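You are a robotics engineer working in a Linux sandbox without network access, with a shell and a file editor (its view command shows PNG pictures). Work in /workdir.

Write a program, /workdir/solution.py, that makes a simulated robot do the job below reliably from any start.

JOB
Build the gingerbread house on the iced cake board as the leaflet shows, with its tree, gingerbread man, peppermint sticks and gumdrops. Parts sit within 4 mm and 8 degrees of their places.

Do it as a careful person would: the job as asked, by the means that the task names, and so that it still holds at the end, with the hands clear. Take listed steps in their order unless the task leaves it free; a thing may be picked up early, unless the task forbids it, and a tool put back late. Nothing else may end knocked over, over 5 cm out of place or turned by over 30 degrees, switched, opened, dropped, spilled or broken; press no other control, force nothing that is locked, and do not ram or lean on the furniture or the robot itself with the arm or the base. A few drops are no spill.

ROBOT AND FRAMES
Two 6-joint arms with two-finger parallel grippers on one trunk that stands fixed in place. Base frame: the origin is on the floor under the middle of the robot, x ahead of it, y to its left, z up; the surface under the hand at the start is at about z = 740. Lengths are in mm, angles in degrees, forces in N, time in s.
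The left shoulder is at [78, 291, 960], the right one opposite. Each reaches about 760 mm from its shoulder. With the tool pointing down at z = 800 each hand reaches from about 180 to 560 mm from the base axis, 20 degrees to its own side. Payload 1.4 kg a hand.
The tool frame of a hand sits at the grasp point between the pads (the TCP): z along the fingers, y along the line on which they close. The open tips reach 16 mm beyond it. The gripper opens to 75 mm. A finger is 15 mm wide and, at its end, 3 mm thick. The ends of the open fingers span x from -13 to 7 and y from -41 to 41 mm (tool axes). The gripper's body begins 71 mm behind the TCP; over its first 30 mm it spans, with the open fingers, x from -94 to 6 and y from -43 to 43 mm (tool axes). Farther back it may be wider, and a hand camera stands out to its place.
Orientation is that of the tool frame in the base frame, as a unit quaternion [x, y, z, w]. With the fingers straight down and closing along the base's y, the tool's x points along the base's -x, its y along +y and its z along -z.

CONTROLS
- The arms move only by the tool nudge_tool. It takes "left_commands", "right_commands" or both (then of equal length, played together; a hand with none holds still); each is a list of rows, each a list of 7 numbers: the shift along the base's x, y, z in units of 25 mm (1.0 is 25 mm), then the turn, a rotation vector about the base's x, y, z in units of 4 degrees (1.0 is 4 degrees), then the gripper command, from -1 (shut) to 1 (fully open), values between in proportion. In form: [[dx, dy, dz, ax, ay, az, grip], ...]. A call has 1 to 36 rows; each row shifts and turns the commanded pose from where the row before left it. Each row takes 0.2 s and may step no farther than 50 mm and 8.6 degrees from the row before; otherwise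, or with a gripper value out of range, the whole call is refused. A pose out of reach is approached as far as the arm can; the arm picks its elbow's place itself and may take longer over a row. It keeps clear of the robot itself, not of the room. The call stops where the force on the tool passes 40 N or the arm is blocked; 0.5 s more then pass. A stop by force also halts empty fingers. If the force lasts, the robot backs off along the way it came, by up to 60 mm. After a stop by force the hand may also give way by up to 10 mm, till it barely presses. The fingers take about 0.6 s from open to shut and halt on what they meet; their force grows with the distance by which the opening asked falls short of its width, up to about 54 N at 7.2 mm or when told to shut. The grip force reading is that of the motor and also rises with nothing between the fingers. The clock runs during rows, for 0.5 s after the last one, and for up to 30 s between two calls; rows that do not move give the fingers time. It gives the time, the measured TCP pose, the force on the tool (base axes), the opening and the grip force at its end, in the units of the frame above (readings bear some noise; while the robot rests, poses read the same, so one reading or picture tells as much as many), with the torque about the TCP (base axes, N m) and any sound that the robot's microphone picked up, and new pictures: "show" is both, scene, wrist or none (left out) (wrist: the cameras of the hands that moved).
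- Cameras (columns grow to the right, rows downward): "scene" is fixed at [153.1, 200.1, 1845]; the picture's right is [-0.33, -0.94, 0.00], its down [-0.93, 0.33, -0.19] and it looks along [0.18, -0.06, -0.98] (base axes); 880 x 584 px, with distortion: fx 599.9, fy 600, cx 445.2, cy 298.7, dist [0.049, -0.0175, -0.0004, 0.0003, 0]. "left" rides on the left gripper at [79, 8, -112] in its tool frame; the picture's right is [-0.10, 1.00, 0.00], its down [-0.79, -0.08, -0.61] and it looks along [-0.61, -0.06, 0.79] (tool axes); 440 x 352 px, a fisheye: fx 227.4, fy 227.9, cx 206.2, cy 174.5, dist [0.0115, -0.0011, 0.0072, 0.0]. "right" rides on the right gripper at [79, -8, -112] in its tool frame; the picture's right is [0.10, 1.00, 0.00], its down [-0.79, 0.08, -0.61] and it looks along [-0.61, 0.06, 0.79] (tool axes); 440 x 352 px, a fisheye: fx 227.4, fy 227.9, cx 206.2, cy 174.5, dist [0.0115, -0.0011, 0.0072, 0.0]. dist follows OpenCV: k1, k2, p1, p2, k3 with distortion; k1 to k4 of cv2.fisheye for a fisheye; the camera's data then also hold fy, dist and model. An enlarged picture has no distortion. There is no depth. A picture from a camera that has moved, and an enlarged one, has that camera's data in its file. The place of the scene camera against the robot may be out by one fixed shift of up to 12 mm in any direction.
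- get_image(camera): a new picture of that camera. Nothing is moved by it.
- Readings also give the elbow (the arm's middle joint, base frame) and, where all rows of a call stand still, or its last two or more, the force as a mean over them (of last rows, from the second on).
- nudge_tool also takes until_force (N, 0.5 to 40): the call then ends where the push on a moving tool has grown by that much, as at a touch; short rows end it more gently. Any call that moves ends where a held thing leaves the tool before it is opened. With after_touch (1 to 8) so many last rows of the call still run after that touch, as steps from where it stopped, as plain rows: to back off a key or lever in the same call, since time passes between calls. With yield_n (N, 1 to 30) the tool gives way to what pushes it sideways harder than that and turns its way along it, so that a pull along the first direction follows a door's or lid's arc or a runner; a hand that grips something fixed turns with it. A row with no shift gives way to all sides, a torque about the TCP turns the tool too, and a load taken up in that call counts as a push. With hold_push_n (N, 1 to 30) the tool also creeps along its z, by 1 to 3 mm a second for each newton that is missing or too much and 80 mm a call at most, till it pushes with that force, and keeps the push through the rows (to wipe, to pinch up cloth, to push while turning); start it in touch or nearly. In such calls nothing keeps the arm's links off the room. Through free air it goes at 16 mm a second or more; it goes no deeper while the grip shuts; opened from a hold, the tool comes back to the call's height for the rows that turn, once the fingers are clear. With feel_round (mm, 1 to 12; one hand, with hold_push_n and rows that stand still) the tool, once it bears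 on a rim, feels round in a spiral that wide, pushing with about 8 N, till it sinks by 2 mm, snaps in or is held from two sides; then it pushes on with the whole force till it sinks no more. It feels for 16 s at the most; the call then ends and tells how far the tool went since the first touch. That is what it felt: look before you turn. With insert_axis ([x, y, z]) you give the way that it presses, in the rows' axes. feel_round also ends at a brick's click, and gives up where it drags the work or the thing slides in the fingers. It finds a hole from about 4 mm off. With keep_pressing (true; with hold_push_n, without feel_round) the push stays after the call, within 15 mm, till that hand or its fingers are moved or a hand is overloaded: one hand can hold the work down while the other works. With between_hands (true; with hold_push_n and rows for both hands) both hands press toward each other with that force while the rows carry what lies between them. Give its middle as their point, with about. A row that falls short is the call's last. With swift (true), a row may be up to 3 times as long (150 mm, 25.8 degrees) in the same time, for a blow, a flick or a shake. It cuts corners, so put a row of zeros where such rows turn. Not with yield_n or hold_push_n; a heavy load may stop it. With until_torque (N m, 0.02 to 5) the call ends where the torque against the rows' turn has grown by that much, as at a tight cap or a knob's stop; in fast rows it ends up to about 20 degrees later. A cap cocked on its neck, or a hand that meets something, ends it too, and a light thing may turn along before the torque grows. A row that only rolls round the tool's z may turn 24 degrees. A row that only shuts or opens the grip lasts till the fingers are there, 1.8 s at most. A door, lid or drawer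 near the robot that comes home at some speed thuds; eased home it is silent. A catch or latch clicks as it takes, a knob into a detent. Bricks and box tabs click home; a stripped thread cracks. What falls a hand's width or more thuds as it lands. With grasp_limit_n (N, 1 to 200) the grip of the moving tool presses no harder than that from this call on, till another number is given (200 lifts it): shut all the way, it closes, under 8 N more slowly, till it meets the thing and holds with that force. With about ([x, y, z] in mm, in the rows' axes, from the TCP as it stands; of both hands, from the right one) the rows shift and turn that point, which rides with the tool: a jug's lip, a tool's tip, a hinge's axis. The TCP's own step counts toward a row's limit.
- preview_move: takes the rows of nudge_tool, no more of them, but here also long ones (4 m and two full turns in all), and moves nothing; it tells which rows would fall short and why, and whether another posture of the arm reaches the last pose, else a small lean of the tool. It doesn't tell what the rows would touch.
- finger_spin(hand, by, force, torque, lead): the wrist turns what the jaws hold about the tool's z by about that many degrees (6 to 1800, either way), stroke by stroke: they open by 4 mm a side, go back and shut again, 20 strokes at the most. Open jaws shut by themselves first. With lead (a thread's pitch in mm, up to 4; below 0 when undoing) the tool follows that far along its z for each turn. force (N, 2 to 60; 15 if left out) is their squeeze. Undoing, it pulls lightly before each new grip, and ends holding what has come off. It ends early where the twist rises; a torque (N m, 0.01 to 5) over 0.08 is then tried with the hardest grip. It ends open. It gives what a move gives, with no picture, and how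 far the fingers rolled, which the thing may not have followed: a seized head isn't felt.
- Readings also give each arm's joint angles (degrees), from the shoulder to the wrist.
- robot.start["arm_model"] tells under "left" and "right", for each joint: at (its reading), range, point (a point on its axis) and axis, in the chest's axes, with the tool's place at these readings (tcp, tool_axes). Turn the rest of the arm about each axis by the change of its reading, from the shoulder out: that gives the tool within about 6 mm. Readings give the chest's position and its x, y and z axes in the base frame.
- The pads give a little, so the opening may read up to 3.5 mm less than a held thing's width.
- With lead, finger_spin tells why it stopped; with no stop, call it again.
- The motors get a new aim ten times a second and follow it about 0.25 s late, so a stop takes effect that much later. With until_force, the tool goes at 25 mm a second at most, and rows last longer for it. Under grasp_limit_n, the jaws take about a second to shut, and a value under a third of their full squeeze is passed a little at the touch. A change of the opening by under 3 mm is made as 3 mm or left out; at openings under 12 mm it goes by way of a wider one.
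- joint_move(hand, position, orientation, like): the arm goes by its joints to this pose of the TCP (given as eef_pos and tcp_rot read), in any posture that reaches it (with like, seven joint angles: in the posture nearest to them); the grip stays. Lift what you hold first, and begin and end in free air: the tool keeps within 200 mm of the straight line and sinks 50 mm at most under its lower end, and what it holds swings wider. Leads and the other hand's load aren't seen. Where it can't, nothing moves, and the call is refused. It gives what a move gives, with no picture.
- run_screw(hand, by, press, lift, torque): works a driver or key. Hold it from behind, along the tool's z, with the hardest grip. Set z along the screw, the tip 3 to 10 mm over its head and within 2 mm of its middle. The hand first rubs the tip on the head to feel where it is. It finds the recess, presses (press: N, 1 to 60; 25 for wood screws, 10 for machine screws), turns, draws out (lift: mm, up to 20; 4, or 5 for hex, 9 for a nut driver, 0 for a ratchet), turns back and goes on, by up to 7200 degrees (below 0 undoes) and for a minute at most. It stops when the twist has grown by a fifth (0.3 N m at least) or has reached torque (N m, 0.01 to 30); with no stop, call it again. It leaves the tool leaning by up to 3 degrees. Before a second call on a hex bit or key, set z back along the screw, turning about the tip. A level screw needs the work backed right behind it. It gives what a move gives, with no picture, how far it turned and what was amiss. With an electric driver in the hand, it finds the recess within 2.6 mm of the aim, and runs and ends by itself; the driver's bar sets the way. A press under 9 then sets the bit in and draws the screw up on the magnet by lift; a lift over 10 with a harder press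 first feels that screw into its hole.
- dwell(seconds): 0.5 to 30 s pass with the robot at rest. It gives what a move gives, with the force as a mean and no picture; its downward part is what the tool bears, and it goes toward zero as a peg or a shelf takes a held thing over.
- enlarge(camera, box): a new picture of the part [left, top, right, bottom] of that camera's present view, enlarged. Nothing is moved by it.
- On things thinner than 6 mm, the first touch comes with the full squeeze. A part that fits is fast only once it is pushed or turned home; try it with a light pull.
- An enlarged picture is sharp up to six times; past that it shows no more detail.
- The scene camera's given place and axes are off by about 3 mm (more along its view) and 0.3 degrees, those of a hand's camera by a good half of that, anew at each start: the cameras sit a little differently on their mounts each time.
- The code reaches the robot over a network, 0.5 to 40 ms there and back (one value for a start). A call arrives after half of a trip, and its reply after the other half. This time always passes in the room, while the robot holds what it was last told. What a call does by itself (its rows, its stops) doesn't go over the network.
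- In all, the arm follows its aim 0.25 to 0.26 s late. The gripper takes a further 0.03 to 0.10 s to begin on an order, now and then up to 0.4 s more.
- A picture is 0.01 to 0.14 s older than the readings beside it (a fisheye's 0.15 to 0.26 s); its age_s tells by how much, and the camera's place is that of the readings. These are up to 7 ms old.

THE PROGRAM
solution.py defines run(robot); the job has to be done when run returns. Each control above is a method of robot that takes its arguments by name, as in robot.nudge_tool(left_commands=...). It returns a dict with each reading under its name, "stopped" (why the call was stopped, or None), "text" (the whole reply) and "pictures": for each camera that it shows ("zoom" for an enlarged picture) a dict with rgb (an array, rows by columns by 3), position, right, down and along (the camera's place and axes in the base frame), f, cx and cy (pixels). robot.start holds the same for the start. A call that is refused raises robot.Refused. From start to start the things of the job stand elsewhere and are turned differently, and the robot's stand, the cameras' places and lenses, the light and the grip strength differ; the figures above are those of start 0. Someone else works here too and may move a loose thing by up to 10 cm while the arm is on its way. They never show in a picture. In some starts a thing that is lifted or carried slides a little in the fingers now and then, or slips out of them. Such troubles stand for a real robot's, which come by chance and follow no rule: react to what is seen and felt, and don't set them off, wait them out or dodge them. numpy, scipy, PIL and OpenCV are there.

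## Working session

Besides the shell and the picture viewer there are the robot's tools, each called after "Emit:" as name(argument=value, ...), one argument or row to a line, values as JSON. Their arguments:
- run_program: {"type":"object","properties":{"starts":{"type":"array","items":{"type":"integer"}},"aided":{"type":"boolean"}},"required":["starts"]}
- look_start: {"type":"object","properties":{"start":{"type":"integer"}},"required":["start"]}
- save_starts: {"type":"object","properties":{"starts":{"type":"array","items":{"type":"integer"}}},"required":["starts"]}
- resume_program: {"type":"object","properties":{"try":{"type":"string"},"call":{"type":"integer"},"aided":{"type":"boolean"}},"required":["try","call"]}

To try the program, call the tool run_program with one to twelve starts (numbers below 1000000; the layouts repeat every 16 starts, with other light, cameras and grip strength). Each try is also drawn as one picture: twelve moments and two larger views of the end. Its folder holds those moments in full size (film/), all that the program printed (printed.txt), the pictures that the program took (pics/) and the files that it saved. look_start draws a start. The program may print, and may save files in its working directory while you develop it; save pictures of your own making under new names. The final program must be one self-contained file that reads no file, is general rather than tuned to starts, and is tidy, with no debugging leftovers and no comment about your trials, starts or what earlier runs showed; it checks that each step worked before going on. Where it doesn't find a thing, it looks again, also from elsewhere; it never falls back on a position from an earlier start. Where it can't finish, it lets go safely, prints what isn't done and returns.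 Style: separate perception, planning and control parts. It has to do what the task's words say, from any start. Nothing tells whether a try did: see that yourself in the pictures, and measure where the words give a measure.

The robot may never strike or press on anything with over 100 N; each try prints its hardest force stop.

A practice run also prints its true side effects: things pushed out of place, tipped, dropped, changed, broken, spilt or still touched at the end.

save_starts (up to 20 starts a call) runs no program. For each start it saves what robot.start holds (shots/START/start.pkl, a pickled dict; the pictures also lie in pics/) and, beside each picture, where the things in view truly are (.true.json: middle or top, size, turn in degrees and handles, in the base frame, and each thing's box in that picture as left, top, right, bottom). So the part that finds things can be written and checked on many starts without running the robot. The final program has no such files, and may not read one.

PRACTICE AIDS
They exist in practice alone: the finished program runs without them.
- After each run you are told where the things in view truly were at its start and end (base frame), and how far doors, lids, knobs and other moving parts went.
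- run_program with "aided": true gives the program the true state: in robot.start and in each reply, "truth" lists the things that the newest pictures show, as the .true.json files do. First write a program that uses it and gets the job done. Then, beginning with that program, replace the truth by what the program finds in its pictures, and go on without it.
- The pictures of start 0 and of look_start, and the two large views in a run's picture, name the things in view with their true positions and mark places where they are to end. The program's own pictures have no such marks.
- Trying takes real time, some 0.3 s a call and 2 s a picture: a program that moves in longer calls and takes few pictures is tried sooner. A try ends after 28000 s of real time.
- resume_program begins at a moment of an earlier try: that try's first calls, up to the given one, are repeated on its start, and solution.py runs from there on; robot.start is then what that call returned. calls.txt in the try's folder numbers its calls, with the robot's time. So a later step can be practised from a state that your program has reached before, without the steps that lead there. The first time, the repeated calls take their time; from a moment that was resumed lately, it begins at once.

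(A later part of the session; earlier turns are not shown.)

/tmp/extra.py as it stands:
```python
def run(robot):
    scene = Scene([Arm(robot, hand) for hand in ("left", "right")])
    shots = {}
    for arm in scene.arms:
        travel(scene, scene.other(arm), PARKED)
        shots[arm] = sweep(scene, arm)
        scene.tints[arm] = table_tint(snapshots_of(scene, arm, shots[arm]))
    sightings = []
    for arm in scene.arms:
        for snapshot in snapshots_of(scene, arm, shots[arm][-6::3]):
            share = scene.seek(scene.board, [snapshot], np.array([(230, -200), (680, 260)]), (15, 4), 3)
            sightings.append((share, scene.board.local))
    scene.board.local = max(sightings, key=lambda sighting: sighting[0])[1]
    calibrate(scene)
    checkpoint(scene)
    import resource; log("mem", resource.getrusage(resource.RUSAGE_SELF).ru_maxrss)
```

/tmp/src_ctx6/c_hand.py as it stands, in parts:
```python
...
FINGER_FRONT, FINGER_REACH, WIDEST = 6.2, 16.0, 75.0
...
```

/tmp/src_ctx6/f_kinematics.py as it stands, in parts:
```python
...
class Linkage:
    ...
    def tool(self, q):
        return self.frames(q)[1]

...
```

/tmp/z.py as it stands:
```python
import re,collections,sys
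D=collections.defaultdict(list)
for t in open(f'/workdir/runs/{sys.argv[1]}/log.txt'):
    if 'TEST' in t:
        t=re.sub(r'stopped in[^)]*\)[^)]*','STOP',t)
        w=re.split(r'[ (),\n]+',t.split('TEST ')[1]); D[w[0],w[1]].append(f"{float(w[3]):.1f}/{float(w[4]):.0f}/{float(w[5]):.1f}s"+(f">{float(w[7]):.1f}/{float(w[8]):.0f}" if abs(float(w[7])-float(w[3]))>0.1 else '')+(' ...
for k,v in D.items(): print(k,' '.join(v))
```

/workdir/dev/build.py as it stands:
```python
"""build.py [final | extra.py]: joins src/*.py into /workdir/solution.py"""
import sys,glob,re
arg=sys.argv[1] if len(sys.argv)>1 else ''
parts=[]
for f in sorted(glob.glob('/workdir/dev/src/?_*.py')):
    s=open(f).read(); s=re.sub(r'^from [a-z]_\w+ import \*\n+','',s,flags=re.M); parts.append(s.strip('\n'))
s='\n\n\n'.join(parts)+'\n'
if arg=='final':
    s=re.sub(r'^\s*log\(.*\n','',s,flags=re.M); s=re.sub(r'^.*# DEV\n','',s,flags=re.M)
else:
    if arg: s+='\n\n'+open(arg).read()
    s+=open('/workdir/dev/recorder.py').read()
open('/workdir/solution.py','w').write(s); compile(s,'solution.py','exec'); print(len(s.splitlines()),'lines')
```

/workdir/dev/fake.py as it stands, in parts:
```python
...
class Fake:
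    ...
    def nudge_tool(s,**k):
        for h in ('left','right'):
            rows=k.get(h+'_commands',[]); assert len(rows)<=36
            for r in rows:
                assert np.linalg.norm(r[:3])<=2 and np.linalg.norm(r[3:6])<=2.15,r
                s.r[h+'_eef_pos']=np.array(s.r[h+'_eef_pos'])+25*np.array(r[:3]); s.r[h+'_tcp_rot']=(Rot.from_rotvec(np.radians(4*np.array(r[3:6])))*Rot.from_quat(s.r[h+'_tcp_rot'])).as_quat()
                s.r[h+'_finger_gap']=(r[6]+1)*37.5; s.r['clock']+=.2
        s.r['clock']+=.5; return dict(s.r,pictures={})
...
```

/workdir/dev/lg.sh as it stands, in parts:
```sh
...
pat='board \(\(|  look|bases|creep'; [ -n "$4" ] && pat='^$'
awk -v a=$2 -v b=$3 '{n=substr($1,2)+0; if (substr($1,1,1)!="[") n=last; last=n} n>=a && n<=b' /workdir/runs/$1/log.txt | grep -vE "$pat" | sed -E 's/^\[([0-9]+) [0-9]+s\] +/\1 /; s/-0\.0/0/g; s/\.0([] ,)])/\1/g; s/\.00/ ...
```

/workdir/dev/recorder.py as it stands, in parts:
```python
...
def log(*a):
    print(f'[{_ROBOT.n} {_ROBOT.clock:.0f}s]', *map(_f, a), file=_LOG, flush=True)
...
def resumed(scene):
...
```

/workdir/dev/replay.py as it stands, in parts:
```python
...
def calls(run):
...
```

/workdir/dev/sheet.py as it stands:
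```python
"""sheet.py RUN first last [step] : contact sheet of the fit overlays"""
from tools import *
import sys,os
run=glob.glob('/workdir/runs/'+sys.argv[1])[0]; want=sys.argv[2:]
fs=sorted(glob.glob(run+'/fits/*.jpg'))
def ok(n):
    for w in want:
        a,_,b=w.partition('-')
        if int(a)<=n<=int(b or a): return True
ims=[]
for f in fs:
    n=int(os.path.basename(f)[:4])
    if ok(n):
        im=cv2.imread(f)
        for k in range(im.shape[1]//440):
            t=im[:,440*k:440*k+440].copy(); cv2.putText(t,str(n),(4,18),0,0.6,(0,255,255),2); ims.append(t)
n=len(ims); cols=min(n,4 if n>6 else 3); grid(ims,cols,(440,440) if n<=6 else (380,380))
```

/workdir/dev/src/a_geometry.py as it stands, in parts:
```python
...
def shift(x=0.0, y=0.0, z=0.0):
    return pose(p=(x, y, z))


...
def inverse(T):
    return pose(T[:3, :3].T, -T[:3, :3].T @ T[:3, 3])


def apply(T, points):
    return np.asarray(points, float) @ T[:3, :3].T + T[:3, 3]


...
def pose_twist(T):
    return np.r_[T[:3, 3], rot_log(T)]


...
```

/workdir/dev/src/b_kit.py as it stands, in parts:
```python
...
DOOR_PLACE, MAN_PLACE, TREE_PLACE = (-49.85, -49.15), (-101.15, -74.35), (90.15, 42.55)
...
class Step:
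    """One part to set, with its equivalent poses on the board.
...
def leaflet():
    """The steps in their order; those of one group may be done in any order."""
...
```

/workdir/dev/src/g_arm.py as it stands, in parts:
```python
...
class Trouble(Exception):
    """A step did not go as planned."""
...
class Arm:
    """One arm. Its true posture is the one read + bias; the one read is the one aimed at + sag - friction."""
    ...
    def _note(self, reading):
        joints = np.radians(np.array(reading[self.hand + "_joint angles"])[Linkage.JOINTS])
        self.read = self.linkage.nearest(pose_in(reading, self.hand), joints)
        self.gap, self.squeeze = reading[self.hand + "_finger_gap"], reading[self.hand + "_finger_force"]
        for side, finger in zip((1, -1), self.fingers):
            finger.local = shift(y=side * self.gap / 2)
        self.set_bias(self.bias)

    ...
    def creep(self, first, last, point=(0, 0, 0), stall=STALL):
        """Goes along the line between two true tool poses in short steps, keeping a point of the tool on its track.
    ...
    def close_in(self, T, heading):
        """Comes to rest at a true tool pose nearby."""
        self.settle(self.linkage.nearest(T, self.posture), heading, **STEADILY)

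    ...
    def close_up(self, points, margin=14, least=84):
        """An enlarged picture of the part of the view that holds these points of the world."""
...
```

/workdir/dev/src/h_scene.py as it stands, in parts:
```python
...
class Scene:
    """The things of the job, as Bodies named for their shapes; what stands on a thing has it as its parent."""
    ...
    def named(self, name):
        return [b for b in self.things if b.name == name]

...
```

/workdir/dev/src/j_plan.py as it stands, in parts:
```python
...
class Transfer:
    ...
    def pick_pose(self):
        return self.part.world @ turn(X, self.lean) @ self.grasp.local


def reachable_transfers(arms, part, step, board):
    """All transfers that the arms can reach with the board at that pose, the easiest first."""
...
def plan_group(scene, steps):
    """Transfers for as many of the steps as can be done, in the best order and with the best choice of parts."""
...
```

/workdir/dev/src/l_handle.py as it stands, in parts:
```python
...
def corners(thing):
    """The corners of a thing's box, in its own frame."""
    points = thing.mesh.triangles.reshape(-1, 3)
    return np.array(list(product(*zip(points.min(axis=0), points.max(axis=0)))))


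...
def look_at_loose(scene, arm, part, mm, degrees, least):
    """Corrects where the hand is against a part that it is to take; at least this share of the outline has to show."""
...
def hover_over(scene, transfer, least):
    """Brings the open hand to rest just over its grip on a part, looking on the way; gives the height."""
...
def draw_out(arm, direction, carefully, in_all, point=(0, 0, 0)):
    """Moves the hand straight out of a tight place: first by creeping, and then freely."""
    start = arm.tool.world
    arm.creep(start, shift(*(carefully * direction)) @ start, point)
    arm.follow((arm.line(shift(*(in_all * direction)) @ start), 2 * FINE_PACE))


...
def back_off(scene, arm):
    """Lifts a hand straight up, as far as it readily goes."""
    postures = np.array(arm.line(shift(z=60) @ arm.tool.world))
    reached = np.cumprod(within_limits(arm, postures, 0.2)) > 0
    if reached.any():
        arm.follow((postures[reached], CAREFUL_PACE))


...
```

View /workdir/runs/032_start41/film.png

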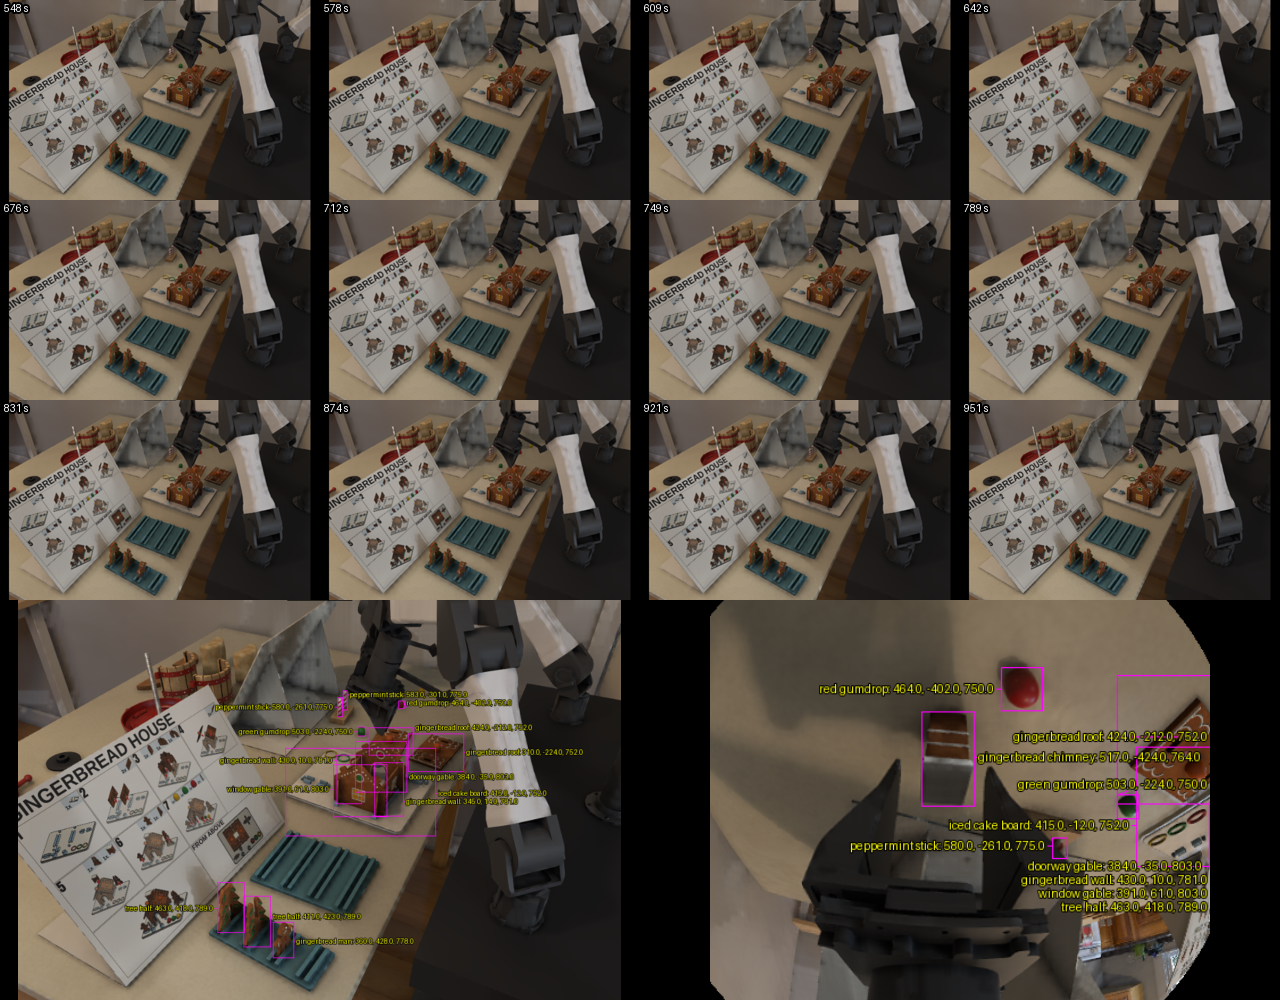

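```bash
cd /workdir/dev
cat > /tmp/z2.py <<'E'
from replay import *
d,c=calls('029_start33')
for n,name,a,r in c:
    if 194<n<202:
        h='left'
        print(n,name,r.get('clock'),{k:v for k,v in a.items() if 'comm' not in k},r.get(h+'_finger_gap'),r.get(h+'_finger_force'),r.get(h+'_eef_pos'),r.get(h+'_wrist_force'),[l for l in r['text'].split('\n') if not l.startswith(('left','right','chest','clock'))],[x for x in r.get('truth') or [] if 'door c' in x['name']])
E
./py /tmp/z2.py | cut -c1-600; ./py sheet.py 029_start33 191 196 200; ls ../runs/015*; tail -5 ../runs/015*/printed.txt | cut -c1-300
```

```text
195 nudge_tool 357.2 {'yield_n': 30} 49.6 0.1 [233.2, 491.4, 788.0] [0.0, 0.7, 0.7] [] [{'name': 'gingerbread door cookie', 'centre': [243.0, 479.0, 773.0], 'size': [30.0, 6.0, 50.0], 'yaw': -98.0, 'tilt': 0, 'foot_top_z': [748.0, 798.0]}]
196 enlarge None {'camera': 'left', 'box': [99, 81, 291, 205]} None None None None ['2.03 times; it has an f, cx and cy of its own'] [{'name': 'gingerbread door cookie', 'centre': [243.0, 479.0, 773.0], 'size': [30.0, 6.0, 50.0], 'yaw': -98.0, 'tilt': 0, 'foot_top_z': [748.0, 798.0]}]
197 nudge_tool 360.1 {'grasp_limit_n': 5} 25.6 0.0 [233.6, 492.8, 787.5] [0.1, 0.4, -0.4] ['heard: crash', 'stopped in row 3 (left hand): the held thing left the tool; the commanded pose is now the measured one'] [{'name': 'gingerbread door cookie', 'centre': [10750.0, 10250.0, -59975.0], 'size': [30.0, 6.0, 50.0], 'yaw': -98.0, 'tilt': 0, 'foot_top_z': [-60000.0, -59950.0]}]
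198 nudge_tool 362.4 {} 0.0 46.2 [234.6, 491.5, 850.6] [-0.3, 0.5, -1.8] [] [{'name': 'gingerbread door cookie', 'centre': [10750.0, 10250.0, -59975.0], 'size': [30.0, 6.0, 50.0], 'yaw': -98.0, 'tilt': 0, 'foot_top_z': [-60000.0, -59950.0]}]
199 nudge_tool 365.6 {} 50.0 0.0 [231.2, 489.1, 888.9] [-0.8, 0.2, 0.7] [] [{'name': 'gingerbread door cookie', 'centre': [10750.0, 10250.0, -59975.0], 'size': [30.0, 6.0, 50.0], 'yaw': -98.0, 'tilt': 0, 'foot_top_z': [-60000.0, -59950.0]}]
200 enlarge None {'camera': 'left', 'box': [118, 0, 271, 99]} None None None None ['2.20 times; it has an f, cx and cy of its own'] [{'name': 'gingerbread door cookie', 'centre': [10750.0, 10250.0, -59975.0], 'size': [30.0, 6.0, 50.0], 'yaw': -98.0, 'tilt': 0, 'foot_top_z': [-60000.0, -59950.0]}]
201 nudge_tool 368.6 {} 50.0 0.0 [232.9, 491.6, 832.9] [-0.3, -1.3, 1.2] [] [{'name': 'gingerbread door cookie', 'centre': [10750.0, 10250.0, -59975.0], 'size': [30.0, 6.0, 50.0], 'yaw': -98.0, 'tilt': 0, 'foot_top_z': [-60000.0, -59950.0]}]
calls.pkl
calls.txt
film
film.png
fits
log.txt
looks.pkl
pics
printed.txt
solution.py
```

View /tmp/v.png

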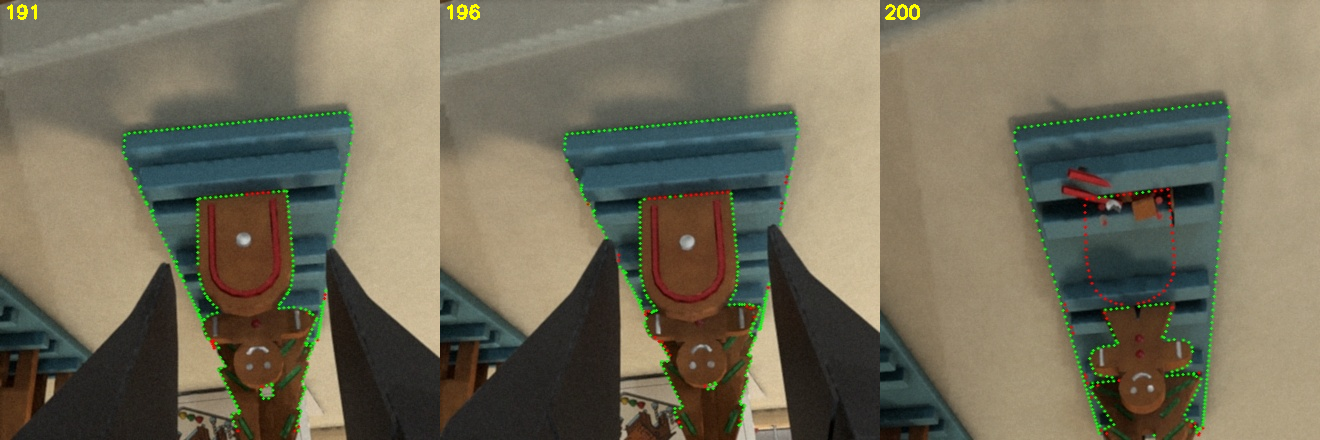

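```bash
cd /workdir/dev; cat > /tmp/exp.py <<'E'
def run(robot):
    scene = Scene([Arm(robot, hand) for hand in ("left", "right")])
    resumed(scene)
    steps = next(g for g in leaflet() if g)
    transfer = plan_group(scene, steps)[0]
    arm, part, grasp = transfer.arm, transfer.part, transfer.grasp
    log("PLAN", part.name, arm.hand, grasp.local[:3, 1], grasp.local[:3, 2], grasp.width)
    height = hover_over(scene, transfer, 0.4)
    arm.creep(shift(z=height) @ transfer.pick_pose(), transfer.pick_pose())
    h = arm.hand
    def g(opening, rows, **o):
        t = _ROBOT.clock
        r = robot.nudge_tool(**{h + "_commands": [[0] * 6 + [2 * opening / WIDEST - 1]] * rows}, **o)
        if "crash" in r["text"]: log("CRASH", r[h + "_finger_gap"], r["stopped"], r["clock"] - t); raise Trouble("crash")
        return r[h + "_finger_gap"], r[h + "_finger_force"], r["clock"] - t, r["stopped"]
    for limit, count in ((1, 60), (2, 40), (3, 20), (5, 20), (7, 6), (9, 4), (11, 4), (13, 3), (16, 3), (20, 3), (25, 2)):
        for rep in range(count):
            margin = (5, 12)[rep % 2]
            a = g(grasp.width + margin + 0.13 * (rep % 7), 1)
            b = g(0, 1, grasp_limit_n=limit)
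            c = g(0, 2)
            log("TEST", limit, margin, a[0], b, c)
    g(grasp.width + 20, 2)
E
./py build.py /tmp/exp.py
```

```text
2157 lines
```

Emit:
resume_program(
  try="029_start33",
  call=185,
)

```text
start 33: the program ran to its end; ended at 361 s after 12 calls; force stops 0; side effects: ginger door broken; picture: runs/033_start33/film.png
truly, at the start (base frame, mm): iced cake board middle [377.0, 40.0, 752.0], turned -180.0 degrees; gingerbread wall middle [242.0, 285.0, 779.0], turned -100.0 degrees; doorway gable middle [345.0, 267.0, 801.0], turned -100.0 degrees; tree half middle [346.0, 465.0, 789.0], turned -98.0 degrees; gingerbread roof middle [294.0, -177.0, 752.0], turned -2.0 degrees; gingerbread wall middle [294.0, 276.0, 779.0], turned -100.0 degrees; window gable middle [396.0, 258.0, 801.0], turned -100.0 degrees; tree half middle [398.0, 458.0, 789.0], turned -98.0 degrees; gingerbread roof middle [415.0, -214.0, 752.0], turned -8.0 degrees; gingerbread door cookie middle [243.0, 479.0, 773.0], turned -98.0 degrees; gingerbread man middle [295.0, 472.0, 778.0], turned -98.0 degrees; gingerbread chimney middle [509.0, -389.0, 763.0], turned -37.0 degrees; peppermint stick middle [516.0, -195.0, 775.0], turned -92.0 degrees; peppermint stick middle [515.0, -235.0, 775.0], turned -92.0 degrees; red gumdrop middle [506.0, -110.0, 750.0], turned 9.0 degrees; green gumdrop middle [360.0, -387.0, 750.0], turned -98.0 degrees
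truly, at the end (base frame, mm): iced cake board middle [377.0, 40.0, 752.0], turned -180.0 degrees; gingerbread wall middle [362.0, 19.0, 781.0], turned 90.0 degrees; doorway gable middle [345.0, 267.0, 801.0], turned -100.0 degrees; tree half middle [346.0, 465.0, 789.0], turned -98.0 degrees; gingerbread roof middle [294.0, -177.0, 752.0], turned -2.0 degrees; gingerbread wall middle [448.0, 19.0, 781.0], turned 90.0 degrees; window gable middle [396.0, 258.0, 801.0], turned -100.0 degrees; tree half middle [398.0, 458.0, 789.0], turned -98.0 degrees; gingerbread roof middle [415.0, -214.0, 752.0], turned -8.0 degrees; gingerbread door cookie middle [10750.0, 10250.0, -59975.0], turned -98.0 degrees; gingerbread man middle [295.0, 472.0, 778.0], turned -98.0 degrees; gingerbread chimney middle [509.0, -389.0, 763.0], turned -37.0 degrees; peppermint stick middle [516.0, -195.0, 775.0], turned -92.0 degrees; peppermint stick middle [515.0, -235.0, 775.0], turned -92.0 degrees; red gumdrop middle [506.0, -110.0, 750.0], turned 9.0 degrees; green gumdrop middle [360.0, -387.0, 750.0], turned -98.0 degrees
CRASH <run_path>.Trouble: crash
```

```bash
python3 /tmp/z.py 033_start33; grep CRASH /workdir/runs/033_start33/log.txt
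```

```text
[197 362s] CRASH 25.60 stopped in row 1 (left hand): the held thing left the tool; the commanded pose is now the measured one 1.40
    if "crash" in r["text"]: log("CRASH", r[h + "_finger_gap"], r["stopped"], r["clock"] - t); raise Trouble("crash")
```

```bash
cd /workdir/dev
cat > /tmp/exp.py <<'E'
def run(robot):
    scene = Scene([Arm(robot, hand) for hand in ("left", "right")])
    resumed(scene)
    steps = next(g for g in leaflet() if g)
    def g(opening, rows, **o):
        t = _ROBOT.clock; h = arm.hand; arm.opening = opening
        r = robot.nudge_tool(**{h + "_commands": [[0] * 6 + [2 * opening / WIDEST - 1]] * rows}, **o); arm._note(r)
        if "crash" in r["text"]: log("CRASH", r[h + "_finger_gap"], r["stopped"], r["clock"] - t); raise Trouble("crash")
        return r[h + "_finger_gap"], r[h + "_finger_force"], r["clock"] - t, r["stopped"]
    tree = scene.named("upper tree half")[0]
    arm = scene.arms[0]
    options = [t for t in reachable_transfers([arm], tree, Step("upper tree half", shift(*TREE_PLACE)), scene.board.world) if t.grasp.width > 30 and t.lean == 0]
    if options:
        transfer = options[0]
        height = hover_over(scene, transfer, 0.4)
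        arm.creep(shift(z=height) @ transfer.pick_pose(), transfer.pick_pose())
        for limit in (1, 3):
            for rep in range(8):
                a = g(42, 1); b = g(0, 1, grasp_limit_n=limit); c = g(0, 2); log("TEST", limit, "tree", a[0], b, c)
        g(55, 2); back_off(scene, arm)
    transfer = plan_group(scene, steps)[0]
    arm, part, grasp = transfer.arm, transfer.part, transfer.grasp
    log("PLAN", part.name, arm.hand, grasp.local[:3, 1], grasp.local[:3, 2], grasp.width)
    height = hover_over(scene, transfer, 0.4)
    arm.close_in(shift(z=42) @ transfer.pick_pose(), -Z)
    for limit in (200, 2):
        g(40, 1, grasp_limit_n=limit)
        for start in (34.5, 24.5):
            for asked in np.arange(30.4, 28.5, -0.2):
                a = g(start, 1); b = g(asked, 1); log("TEST", limit, start, asked, b, b)
    for asked in (29.4, 29.6, 29.2, 29.8, 29.0):
        g(25, 1); 
        if 29.2 < g(asked, 1)[0] < 29.7: break
    arm.close_in(shift(z=34) @ transfer.pick_pose(), -Z)
    look_at_loose(scene, arm, part, 2, 1.5, 0.3)
    door = lambda: [(x['centre'], x['yaw'], x['tilt']) for x in _ROBOT.truth if 'door c' in x['name']]
    log("WEDGE", arm.gap, pose_twist(inverse(shift(z=34) @ transfer.pick_pose()) @ arm.tool.world)[:3], door())
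    for z in range(34, 3, -3):
        ok = arm.creep(shift(z=z) @ transfer.pick_pose(), shift(z=z - 3) @ transfer.pick_pose(), stall=7)
        log("WEDGE", z - 3, ok, (inverse(transfer.pick_pose()) @ arm.tool.world)[:3, 3], arm.gap, arm.squeeze, door())
        if not ok: break
    draw_out(arm, Z, 14, 30); log("WEDGE lifted", arm.gap, arm.squeeze, door())
    arm.close_up(apply(part.world, corners(part)))
E
./py build.py /tmp/exp.py
```

```text
2177 lines
```

Emit:
resume_program(
  try="029_start33",
  call=185,
  aided=true,
)

```text
start 33: the program ran to its end; ended at 512 s after 172 calls; force stops 0; side effects: ginger door is still touched; picture: runs/034_start33/film.png
truly, at the start (base frame, mm): iced cake board middle [377.0, 40.0, 752.0], turned -180.0 degrees; gingerbread wall middle [242.0, 285.0, 779.0], turned -100.0 degrees; doorway gable middle [345.0, 267.0, 801.0], turned -100.0 degrees; tree half middle [346.0, 465.0, 789.0], turned -98.0 degrees; gingerbread roof middle [294.0, -177.0, 752.0], turned -2.0 degrees; gingerbread wall middle [294.0, 276.0, 779.0], turned -100.0 degrees; window gable middle [396.0, 258.0, 801.0], turned -100.0 degrees; tree half middle [398.0, 458.0, 789.0], turned -98.0 degrees; gingerbread roof middle [415.0, -214.0, 752.0], turned -8.0 degrees; gingerbread door cookie middle [243.0, 479.0, 773.0], turned -98.0 degrees; gingerbread man middle [295.0, 472.0, 778.0], turned -98.0 degrees; gingerbread chimney middle [509.0, -389.0, 763.0], turned -37.0 degrees; peppermint stick middle [516.0, -195.0, 775.0], turned -92.0 degrees; peppermint stick middle [515.0, -235.0, 775.0], turned -92.0 degrees; red gumdrop middle [506.0, -110.0, 750.0], turned 9.0 degrees; green gumdrop middle [360.0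, -387.0, 750.0], turned -98.0 degrees
truly, at the end (base frame, mm): iced cake board middle [377.0, 40.0, 752.0], turned -180.0 degrees; gingerbread wall middle [362.0, 19.0, 781.0], turned 90.0 degrees; doorway gable middle [345.0, 267.0, 801.0], turned -100.0 degrees; tree half middle [346.0, 465.0, 789.0], turned -98.0 degrees; gingerbread roof middle [294.0, -177.0, 752.0], turned -2.0 degrees; gingerbread wall middle [448.0, 19.0, 781.0], turned 90.0 degrees; window gable middle [396.0, 258.0, 801.0], turned -100.0 degrees; tree half middle [398.0, 458.0, 789.0], turned -98.0 degrees; gingerbread roof middle [415.0, -214.0, 752.0], turned -8.0 degrees; gingerbread door cookie middle [242.0, 478.0, 803.0], turned -98.0 degrees; gingerbread man middle [295.0, 472.0, 778.0], turned -98.0 degrees; gingerbread chimney middle [509.0, -389.0, 763.0], turned -37.0 degrees; peppermint stick middle [516.0, -195.0, 775.0], turned -92.0 degrees; peppermint stick middle [515.0, -235.0, 775.0], turned -92.0 degrees; red gumdrop middle [506.0, -110.0, 750.0], turned 9.0 degrees; green gumdrop middle [360.0, -387.0, 750.0], turned -98.0 degrees
```

```bash
python3 /tmp/z.py 034_start33; grep "CRASH\|WEDGE\|Error" /workdir/runs/034_start33/log.txt | cut -c1-170
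```

```text
('1', 'tree') 35.6/1/1.1s 35.0/2/1.5s 33.8/5/1.1s>33.6/7 35.0/2/1.1s 35.2/2/1.1s 35.6/1/1.1s 35.6/1/1.3s 35.6/0/1.1s>32.8/21
('3', 'tree') 33.8/6/1.3s 33.8/6/1.1s 32.8/14/1.7s>33.6/7 33.8/7/1.1s 33.8/6/1.1s 32.8/14/1.6s>33.6/6 33.8/6/1.1s 32.8/13/1.6s>33.6/8
('200', '34.50') 30.6/0/0.9s 30.6/0/0.7s 29.6/0/0.9s 29.6/0/0.9s 29.6/0/0.9s 29.6/0/0.9s 29.6/0/0.9s 28.6/0/0.9s 28.6/0/0.7s 28.6/0/0.7s
('200', '24.50') 30.6/0/0.9s 30.6/0/0.9s 29.6/0/0.8s 29.6/0/0.7s 29.6/0/0.7s 29.6/0/0.7s 29.6/0/0.9s 28.6/0/0.9s 28.6/0/0.9s 28.6/0/1.3s
('2', '34.50') 28.6/0/1.2s 30.6/0/0.7s 30.6/0/0.9s 28.6/0/0.9s 27.6/0/0.9s 28.6/0/0.7s 27.6/0/0.9s 27.6/0/0.7s 27.6/0/0.7s 27.6/0/0.9s
('2', '24.50') 30.6/0/0.9s 30.6/0/1.0s 29.6/0/0.7s 29.6/0/0.7s 29.6/0/0.7s 29.6/0/1.3s 29.6/0/0.9s 28.6/0/0.9s 28.6/0/0.7s 28.6/0/1.2s
[338 498s] WEDGE 29.60 [0.5 -1.2 0.6] (((243.00,479.00,773.00),-98.00,0))
[339 499s] WEDGE 31 True [-14.9 -1.0 -26.8] 29.60 0.10 (((243.00,479.00,773.00),-98.00,0))
[340 500s] WEDGE 28 True [-13.8 -0.8 -24.9] 29.60 0.20 (((243.00,479.00,773.00),-98.00,0))
[341 501s] WEDGE 25 True [-12.6 -0.6 -22.2] 29.60 0.10 (((243.00,479.00,773.00),-98.00,0))
[342 501s] WEDGE 22 True [-11.1 0.1 -19.1] 29.60 0.00 (((243.00,479.00,773.00),-98.00,0))
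[343 502s] WEDGE 19 True [-9.2 -0.3 -16.4] 29.60 0.10 (((243.00,479.00,773.00),-98.00,0))
[344 503s] WEDGE 16 True [-7.5 -0.6 -14.0] 29.60 0.10 (((243.00,479.00,773.00),-98.00,0))
[345 504s] WEDGE 13 True [-6.7 -0.2 -11.5] 30.00 2.60 (((243.00,480.00,773.00),-98.00,0))
[347 505s] WEDGE 10 True [-3.9 0.1 -7.8] 30.00 2.50 (((243.00,480.00,773.00),-98.00,0))
[349 506s] WEDGE 7 True [-3.2 -0.2 -5.0] 29.80 2.00 (((244.00,480.00,773.00),-98.00,0))
[350 507s] WEDGE 4 True [-2.5 -0.4 -3.2] 30.00 2.50 (((244.00,480.00,773.00),-98.00,0))
[351 508s] WEDGE 1 True [-0.6 -0.5 -1.1] 30.00 2.80 (((244.00,480.00,773.00),-98.00,0))
[356 512s] WEDGE lifted 29.80 1.10 (((242.00,478.00,803.00),-98.00,1))
```

```bash
cd /workdir/dev
grep "creep" ../runs/034_start33/log.txt | tail -16 | cut -c1-70; for s in 32 36 40 46; do echo == $s; sed -n '/PLAN window/,/PLAN roof/p' ../runs/029_start$s/log.txt | grep "moved\|SET\|hover.*TRUE\|JAM\|PLAN" | sed -E 's/^\[([0-9]+) [0-9]+s\] +/\1 /; s/-0\.0/0/g; s/\.0([] ,)])/\1/g; s/\.00//g'| cut -c1-120; done
```

```text
[340 500s]       creep 2.51 0.49 [-0.6 -0.8 0.0] [0.0 0.6 0.1 -0.8 0.0
[341 501s]       creep 2.50 0.01 [-0.2 -0.6 0.0] [0.0 0.7 0.2 -0.9 0.0
[342 501s]       creep 2.89 -0.40 [0.1 0.1 0.0] [0.0 0.7 0.3 -1.0 0.0 
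[343 502s]       creep 3.21 -0.33 [-0.3 -0.3 0.0] [0.0 0.6 0.3 -1.0 0.
[344 503s]       creep 3.17 -0.18 [-0.6 -0.5 0.0] [0.0 0.6 0.3 -0.9 0.
[345 504s]       creep 2.72 0.28 [0.1 -0.3 0.0] [0.0 0.7 0.3 -1.0 0.0 
[346 504s]       creep 1.91 0.80 [-0.2 -0.0 0.0] [0.0 0.7 0.3 -1.0 0.0
[347 505s]       creep 4.30 -0.89 [-0.5 0.1 0.0] [0.0 0.3 0.1 -0.5 0.0
[348 506s]       creep 2.34 0.66 [0.1 -0.3 0.0] [0.0 0.4 0.1 -0.6 0.0 
[349 506s]       creep 4.13 0.37 [0.2 -0.2 0.0] [0.0 0.4 0.1 -0.5 0.0 
[350 507s]       creep 2.93 0.07 [0.5 -0.5 0.0] [0.0 0.4 0.2 -0.6 0.0 
[351 508s]       creep 2.74 0.18 [-0.1 -0.5 0.0] [0.0 0.7 0.2 -0.9 0.1
[352 509s]       creep 4.52 -1.51 [1.3 2.5 0.0] [0.0 -0.7 -0.2 1.0 0.0
[353 509s]       creep 8.23 -0.71 [1.2 2.0 0.0] [0.0 -0.9 -0.1 1.1 0.0
[354 510s]       creep 10.65 0.58 [0.8 1.3 0.0] [0.0 -0.8 -0.2 1.1 0.0
[355 511s]       creep 13.61 0.05 [-0.1 0.5 0.0] [0.0 -0.7 -0.3 1.1 0.
== 32
239 PLAN window gable left 1.30 0 [0.4 0 -0.9 -3 0 90.3]
267 hover 73 [-0.7 0.7 72.6 0 0.3 -0.3] TRUE ([-0.9 0.4 72.5],1,0) aside [0.2 0]
272 moved 66.50 True [-0.7 0.3 65.4 -0.1 0.2 0] TRUE ([-0.9 0.4 64.5],1,0) aside [0.2 0]
278 moved 57 True [-0.5 -0.2 55.6 -0.4 0.4 -0.1] TRUE ([-0.8 -0.6 55.5],1,0) aside [0.1 0.1]
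285 moved 42.50 True [1.1 -0.3 43.8 -0.6 -0.4 0.2] TRUE ([0.2 -0.5 43.5],1,1) aside [0.1 0.1]
290 moved 35 True [0.6 -0.2 34.9 -0.8 -0.6 0.1] TRUE ([-0.9 0.4 33.5],1,1) aside [0 0.1]
296 moved 25.50 True [0.2 -0.6 25.5 -0.8 -1.1 -0.1] TRUE ([-0.9 0.4 24.5],1,2) aside [-0.3 0.1]
304 moved -1 False [0.3 -0.1 8 -0.7 -1.6 -0.3] TRUE ([-0.9 0.4 7.5],1,2) aside [-0.2 0]
310 moved -1 True [3.8 -0.5 -0.4 -1.1 -2.4 -0.2] TRUE ([0 1.5 -0.5],1,0) aside [-0.3 0]
324 SET window gable [1.9 -0.7 -0.3 -0.8 0.1 -0.2] TRUE ([0 1.5 -0.5],1,0)
325 PLAN doorway gable left 0.50 0 [0.3 0 -1 -1.8 0 88.8]
349 hover 73 [-1.6 1.1 72.1 0 0.9 0] TRUE ([-2.8 1.5 71.5],0,1) aside [-0.3 -0.3]
352 hover 73 [0.7 -1.1 73.7 -0.2 0.2 -0.2] TRUE ([-1.6 -0.4 72.5],0,0) aside [-0.3 -0.3]
357 moved 66.50 True [-0.6 -0.8 65.3 -0.2 0.5 0.4] TRUE ([-2.5 -0.5 64.5],1,1) aside [-0.4 -0.4]
363 hover 73 [-1.8 1.8 72.3 0.4 0.2 -0.5] TRUE ([-3.9 2.4 70.5],1,1) aside [-0.3 -0.5]
366 hover 73 [-1 -0.6 73.1 -0.1 0 -0.2] TRUE ([-2.7 0.5 72.5],1,1) aside [-0.4 -0.6]
371 moved 66.50 True [0.1 -1.2 66.8 -0.2 0 0] TRUE ([-1.7 0.6 65.5],1,1) aside [-0.4 -0.6]
376 moved 57 True [-1.6 -0.3 56.2 -0.1 0.5 0] TRUE ([-2.7 0.5 54.5],1,1) aside [-0.3 -0.7]
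382 moved 42.50 True [-0.8 1.3 41.6 0.4 -0.2 0.1] TRUE ([-2.9 2.5 40.5],1,2) aside [-0.2 -0.7]
387 moved 35 True [1.1 -0.2 35.6 0.1 -0.6 0] TRUE ([-1.8 1.6 34.5],1,2) aside [-0.4 -0.8]
392 moved 25.50 True [0.4 -0.3 25.5 -0.1 -0.5 0.1] TRUE ([-1.7 0.6 25.5],1,2) aside [-0.4 -0.9]
404 moved -1 True [0.4 -0.6 -0.6 0 -0.3 0.1] TRUE ([-1.7 0.6 -0.5],1,1) aside [-0.4 -1]
416 SET doorway gable [0.4 0.7 -0.7 0.5 0.4 0.1] TRUE ([-1.7 0.6 -0.5],1,2)
417 PLAN roof right 0.20 0 [0 0 -1 0 0 23]
== 36
246 PLAN window gable left 0.10 0 [0 0 -1 0 0 91]
270 hover 73 [-0.7 1.6 73.3 0.3 0.1 -0.3] TRUE ([0.4 0 73.5],0,1) aside [-0.1 0.9]
276 moved 66.50 True [0.7 -0.6 65.8 -0.1 -0.2 -0.2] TRUE ([1.5 -3 66.5],0,1) aside [0 0.9]
281 moved 57 True [-0.1 -0.3 57.3 0.1 -0.1 0.1] TRUE ([0.4 -2 57.5],0,1) aside [0 1]
288 moved 42.50 True [0 -0.5 42.3 0.1 -0.2 0.2] TRUE ([0.4 -2 41.5],0,1) aside [-0.1 1]
293 moved 35 True [0.3 -0.7 34.2 0.2 -0.3 0.1] TRUE ([0.4 -2 34.5],0,1) aside [-0.1 1.1]
298 moved 25.50 True [-0.4 -0.3 25.7 0.2 0 0.3] TRUE ([0.4 -2 25.5],0,1) aside [-0.1 1.1]
310 moved -1 True [1 -0.7 -1.6 0.2 -0.5 0.3] TRUE ([0.4 -2 -0.5],0,1) aside [-0.1 1.1]
321 SET window gable [0.2 0.1 -2.2 -1.1 0.3 0.4] TRUE ([0.4 -1 -0.5],0,0)
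322 PLAN doorway gable left 0.20 0 [0 0 -1 0 0 89]
346 hover 73 [-0.3 -0.4 73.7 -0.1 0.1 -0.3] TRUE ([1.1 -0.6 74.5],-1,1) aside [0 1]
351 moved 66.50 True [-1 0.6 65.8 0.2 0.3 -0.1] TRUE ([0.1 -0.7 66.5],0,1) aside [0 1]
357 moved 57 True [0.8 -0.8 56.2 -0.2 -0.4 0.1] TRUE ([1.1 -0.6 56.5],0,1) aside [0 1]
364 moved 42.50 True [-0.4 0.3 41.6 0 -0.1 -0.1] TRUE ([0.1 -0.7 42.5],0,2) aside [0.1 1]
369 moved 35 True [-0.1 -0.3 34 0 -0.2 0] TRUE ([0.1 -0.7 34.5],0,2) aside [0.1 0.9]
374 moved 25.50 True [-0.6 0.1 26 0 0.1 0.1] TRUE ([1.1 -0.6 26.5],0,2) aside [0.2 0.9]
386 moved -1 True [0.8 -0.5 -1.1 0.2 0.1 0] TRUE ([2.1 -0.6 -0.5],0,2) aside [0.4 0.8]
396 SET doorway gable [1.4 2 -1.5 -0.3 0 0.2] TRUE ([2.1 1.4 -0.5],0,0)
397 PLAN roof right 1.20 0 [0.2 0.4 -0.9 -1.5 -2.6 22.3]
== 40
236 PLAN window gable left 2 0 [0.6 0 -0.8 -4 0 89.7]
264 hover 73 [-1.1 -1.2 71 -0.5 0 0.4] TRUE ([1.8 -1.8 71.5],1,1) aside [0.5 0.2]
268 moved 66.50 True [-0.6 -2 64.4 -0.6 0 0.6] TRUE ([1.8 -1.8 63.5],1,1) aside [0.5 0.2]
274 hover 73 [-0.5 -0.4 73.8 0.1 -0.4 -0.8] TRUE ([2.1 0.2 72.5],0,1) aside [0.6 0.2]
277 hover 73 [-0.6 -0.1 72.4 0.1 -0.1 -0.6] TRUE ([2.1 0.2 71.5],1,1) aside [0.5 0.3]
282 moved 66.50 True [-0.4 -1 63.3 -0.3 0.1 -0.5] TRUE ([3.1 0.1 61.5],1,1) aside [0.5 0.3]
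289 hover 73 [-0.3 -0.7 76.1 -0.1 0 -0.2] TRUE ([2.2 1.2 76.5],1,1) aside [0.6 0.3]
295 moved 66.50 True [-0.4 -0.3 63.9 -0.2 -0.1 -0.1] TRUE ([2.1 0.2 63.5],1,1) aside [0.5 0.3]
299 moved 57 True [-0.5 -0.3 58 -0.2 0.2 -0.1] TRUE ([2.1 0.2 57.5],1,1) aside [0.5 0.3]
308 moved 42.50 True [-0.8 -0.8 39.3 -0.2 0.3 0.4] TRUE ([2.1 0.2 39.5],2,1) aside [0.7 0.3]
312 moved 35 True [-0.1 0.3 36.2 0.1 0.3 0.5] TRUE ([3.2 1.1 36.5],2,1) aside [0.8 0.3]
318 moved 25.50 True [-0.6 -1.5 21 -0.2 0.4 0.4] TRUE ([3.1 0.1 21.5],2,1) aside [0.9 0.4]
328 moved -1 True [0.6 -1 -1.6 -0.5 -0.2 0.6] TRUE ([2.9 -0.9 0.5],1,0) aside [1.1 0.5]
339 SET window gable [2.1 1.4 -1.4 0.6 -0.6 0.5] TRUE ([2.9 -0.9 -0.5],0,0)
340 PLAN doorway gable left 0.30 0 [0.2 0 -1 -1.2 0 88.9]
366 hover 73 [-0.4 -1.7 72.1 -0.3 -0.2 -0.2] TRUE ([1.1 -2 72.5],0,0) aside [0.8 0.3]
370 moved 66.50 True [-0.1 -1.4 67.8 -0.1 0 -0.1] TRUE ([2.2 -1.1 67.5],0,1) aside [0.7 0.2]
376 hover 73 [0.2 -0.6 74.2 -0.2 0.2 -0.5] TRUE ([2.3 -0.1 74.5],0,1) aside [0.7 0.1]
380 moved 66.50 True [-0.5 -2.5 65.9 -0.5 0.2 -0.4] TRUE ([1.2 -1 65.5],0,0) aside [0.7 0]
386 hover 73 [-0.6 -1 75.4 0 0.2 -0.3] TRUE ([1.2 -1 74.5],0,1) aside [0.6 0]
391 moved 66.50 True [0.2 -1 66.9 -0.1 0.1 -0.3] TRUE ([2.3 -0.1 66.5],0,1) aside [0.6 0]
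397 moved 57 True [0.4 -0.8 55.3 0.2 0 -0.2] TRUE ([2.3 -0.1 55.5],1,1) aside [0.6 0]
403 moved 42.50 True [-1.1 0.5 43.5 0.5 0 0] TRUE ([0.3 0.1 42.5],1,1) aside [0.3 -0.1]
409 moved 35 True [-0.3 1.2 33.5 0.7 -0.2 0.1] TRUE ([2.7 2.8 32.5],1,1) aside [0.4 -0.1]
414 moved 25.50 True [-0.3 0.2 25.6 0.2 -0.1 0.4] TRUE ([1.3 0 24.5],1,1) aside [0.2 -0.2]
426 moved -1 False [0.4 -0.5 -0.8 0 -0.2 0.6] TRUE ([1.3 0 -0.5],1,1) aside [0.3 -0.2]
436 SET doorway gable [0.9 -0.5 -0.1 -0.8 -0.8 0.6] TRUE ([1.3 0 -0.5],1,0)
437 PLAN roof right 0.50 0 [-0.1 0 -1 0.5 0.3 23]
== 46
230 PLAN window gable left 2.20 0 [0.6 0 -0.8 -4 0 89.7]
256 hover 73 [-0.4 -0.3 71.5 -0.7 -0.5 -0.4] TRUE ([0.8 -1.8 70.5],0,1) aside [0 -0.4]
259 moved 66.50 True [-0.2 -2.4 65.2 -1.4 -0.3 -0.2] TRUE ([0.9 -2.7 63.5],1,2) aside [0.1 -0.4]
266 hover 73 [-0.1 0.7 72.9 0.1 -0.2 -0.2] TRUE ([0.7 -0.8 72.5],1,0) aside [0.1 -0.5]
271 moved 66.50 True [-0.3 -0.8 62.6 -0.5 0 0.1] TRUE ([0.8 -1.8 62.5],1,1) aside [0.1 -0.5]
276 moved 57 True [0.6 0.1 55.8 -0.6 -0.2 0.1] TRUE ([1.7 -0.6 54.5],1,1) aside [0.2 -0.6]
280 moved 42.50 False [0.4 0.9 51.4 0.1 0.1 0] TRUE ([2.2 2.5 55.5],1,0) aside [0.2 -0.6]
282 moved 35 False [0.6 3.7 55.6 0.4 0.1 0.1] TRUE ([1.4 1.4 55.5],1,1) aside [0.1 -0.6]
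294 moved 42.50 True [0.3 -0.7 38.3 -0.7 0.8 -0.1] TRUE ([1.8 -1.6 37.5],1,2) aside [0 -0.7]
297 moved 35 True [0.5 -0.7 35 -0.6 0.9 -0.1] TRUE ([1.8 -1.6 35.5],1,2) aside [0 -0.7]
300 moved 25.50 False [0.7 2.4 36 0.1 0.9 0.7] TRUE ([2.5 0.5 35.5],1,1) aside [0 -0.7]
302 moved 23.50 False [0.6 2.6 35.4 0.2 1 0.8] TRUE ([2.5 0.5 35.5],1,1) aside [0 -0.8]
302 JAM [0 0] [36.4 36.4 34.4 34.4]
311 moved 42.50 True [0.3 4.5 47.1 0.1 0.6 0.7] TRUE ([1.8 -1.6 41.5],1,2) aside [0.1 -0.6]
315 moved 35 False [0.4 1.4 42.9 0.3 0.9 0.7] TRUE ([2.6 -0.5 42.5],1,1) aside [0.2 -0.5]
317 moved 25.50 False [0.3 1.1 42.2 0.3 1 0.7] TRUE ([2.6 -0.5 42.5],1,1) aside [0.3 -0.5]
319 moved 23.50 False [0.3 1 42 0.4 1.1 0.6] TRUE ([2.6 -0.5 42.5],1,1) aside [0.3 -0.5]
319 JAM [0 0] [43.1 43.1 40.9 41]
325 moved 42.50 True [-0.6 -0.2 43.9 0.2 1.1 0.2] TRUE ([2.8 -1.5 39.5],1,2) aside [0.3 -0.5]
330 moved 35 True [-0.4 -0.2 31.9 0.1 1.1 -0.2] TRUE ([2.8 -1.5 31.5],1,2) aside [0.3 -0.7]
334 moved 25.50 True [-1.5 -0.5 24.6 0 0.9 -0.2] TRUE ([2.8 -1.5 25.5],0,2) aside [1.3 -0.7]
337 moved -1 False [-0.8 1.6 25.6 0.4 0.7 -0.3] TRUE ([2.6 -0.5 25.5],1,1) aside [1.1 -0.7]
350 moved -1 True [-0.6 2.3 -0.2 0.5 0.7 -0.3] TRUE ([3.5 0.6 0.5],1,1) aside [1.6 -0.5]
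362 SET window gable [2.2 0.7 -0.6 0.8 -0.3 0.1] TRUE ([2.6 -0.5 -0.5],0,0)
363 PLAN doorway gable left 0.30 0 [-0.1 0 -1 0.6 0 89]
390 hover 73 [-0.8 -0.6 75.2 0 0.1 0.1] TRUE ([-2 0.1 74.5],1,1) aside [1 -0.5]
395 moved 66.50 True [-0.8 0 67 0.2 0.1 0.1] TRUE ([-2.1 1.1 64.5],1,1) aside [0.8 -0.5]
400 moved 57 True [0 2 55.8 0.5 -0.1 0.1] TRUE ([-2.1 1.1 55.5],1,1) aside [0.6 -0.5]
408 moved 42.50 True [0.8 -1 41.4 -0.1 -0.3 0.1] TRUE ([-0.9 -0.7 40.5],1,1) aside [0.5 -0.5]
413 moved 35 True [-0.1 -1.3 35 -0.2 0 0.1] TRUE ([-1.9 -0.9 34.5],1,1) aside [0.5 -0.4]
419 moved 25.50 True [-0.3 -1.3 25.3 -0.2 0.1 0.1] TRUE ([-2 0.1 24.5],1,1) aside [0.5 -0.3]
432 moved -1 True [0.6 -0.6 -0.7 -0.2 -0.4 -0.3] TRUE ([-1 0.3 -0.5],0,1) aside [0.4 -0.3]
444 SET doorway gable [-0.3 -0.6 -2.6 0.7 0 0] TRUE ([-0.9 -0.7 -0.5],0,0)
445 PLAN roof right 0.30 0 [0 0 -1 0 0 23]
```

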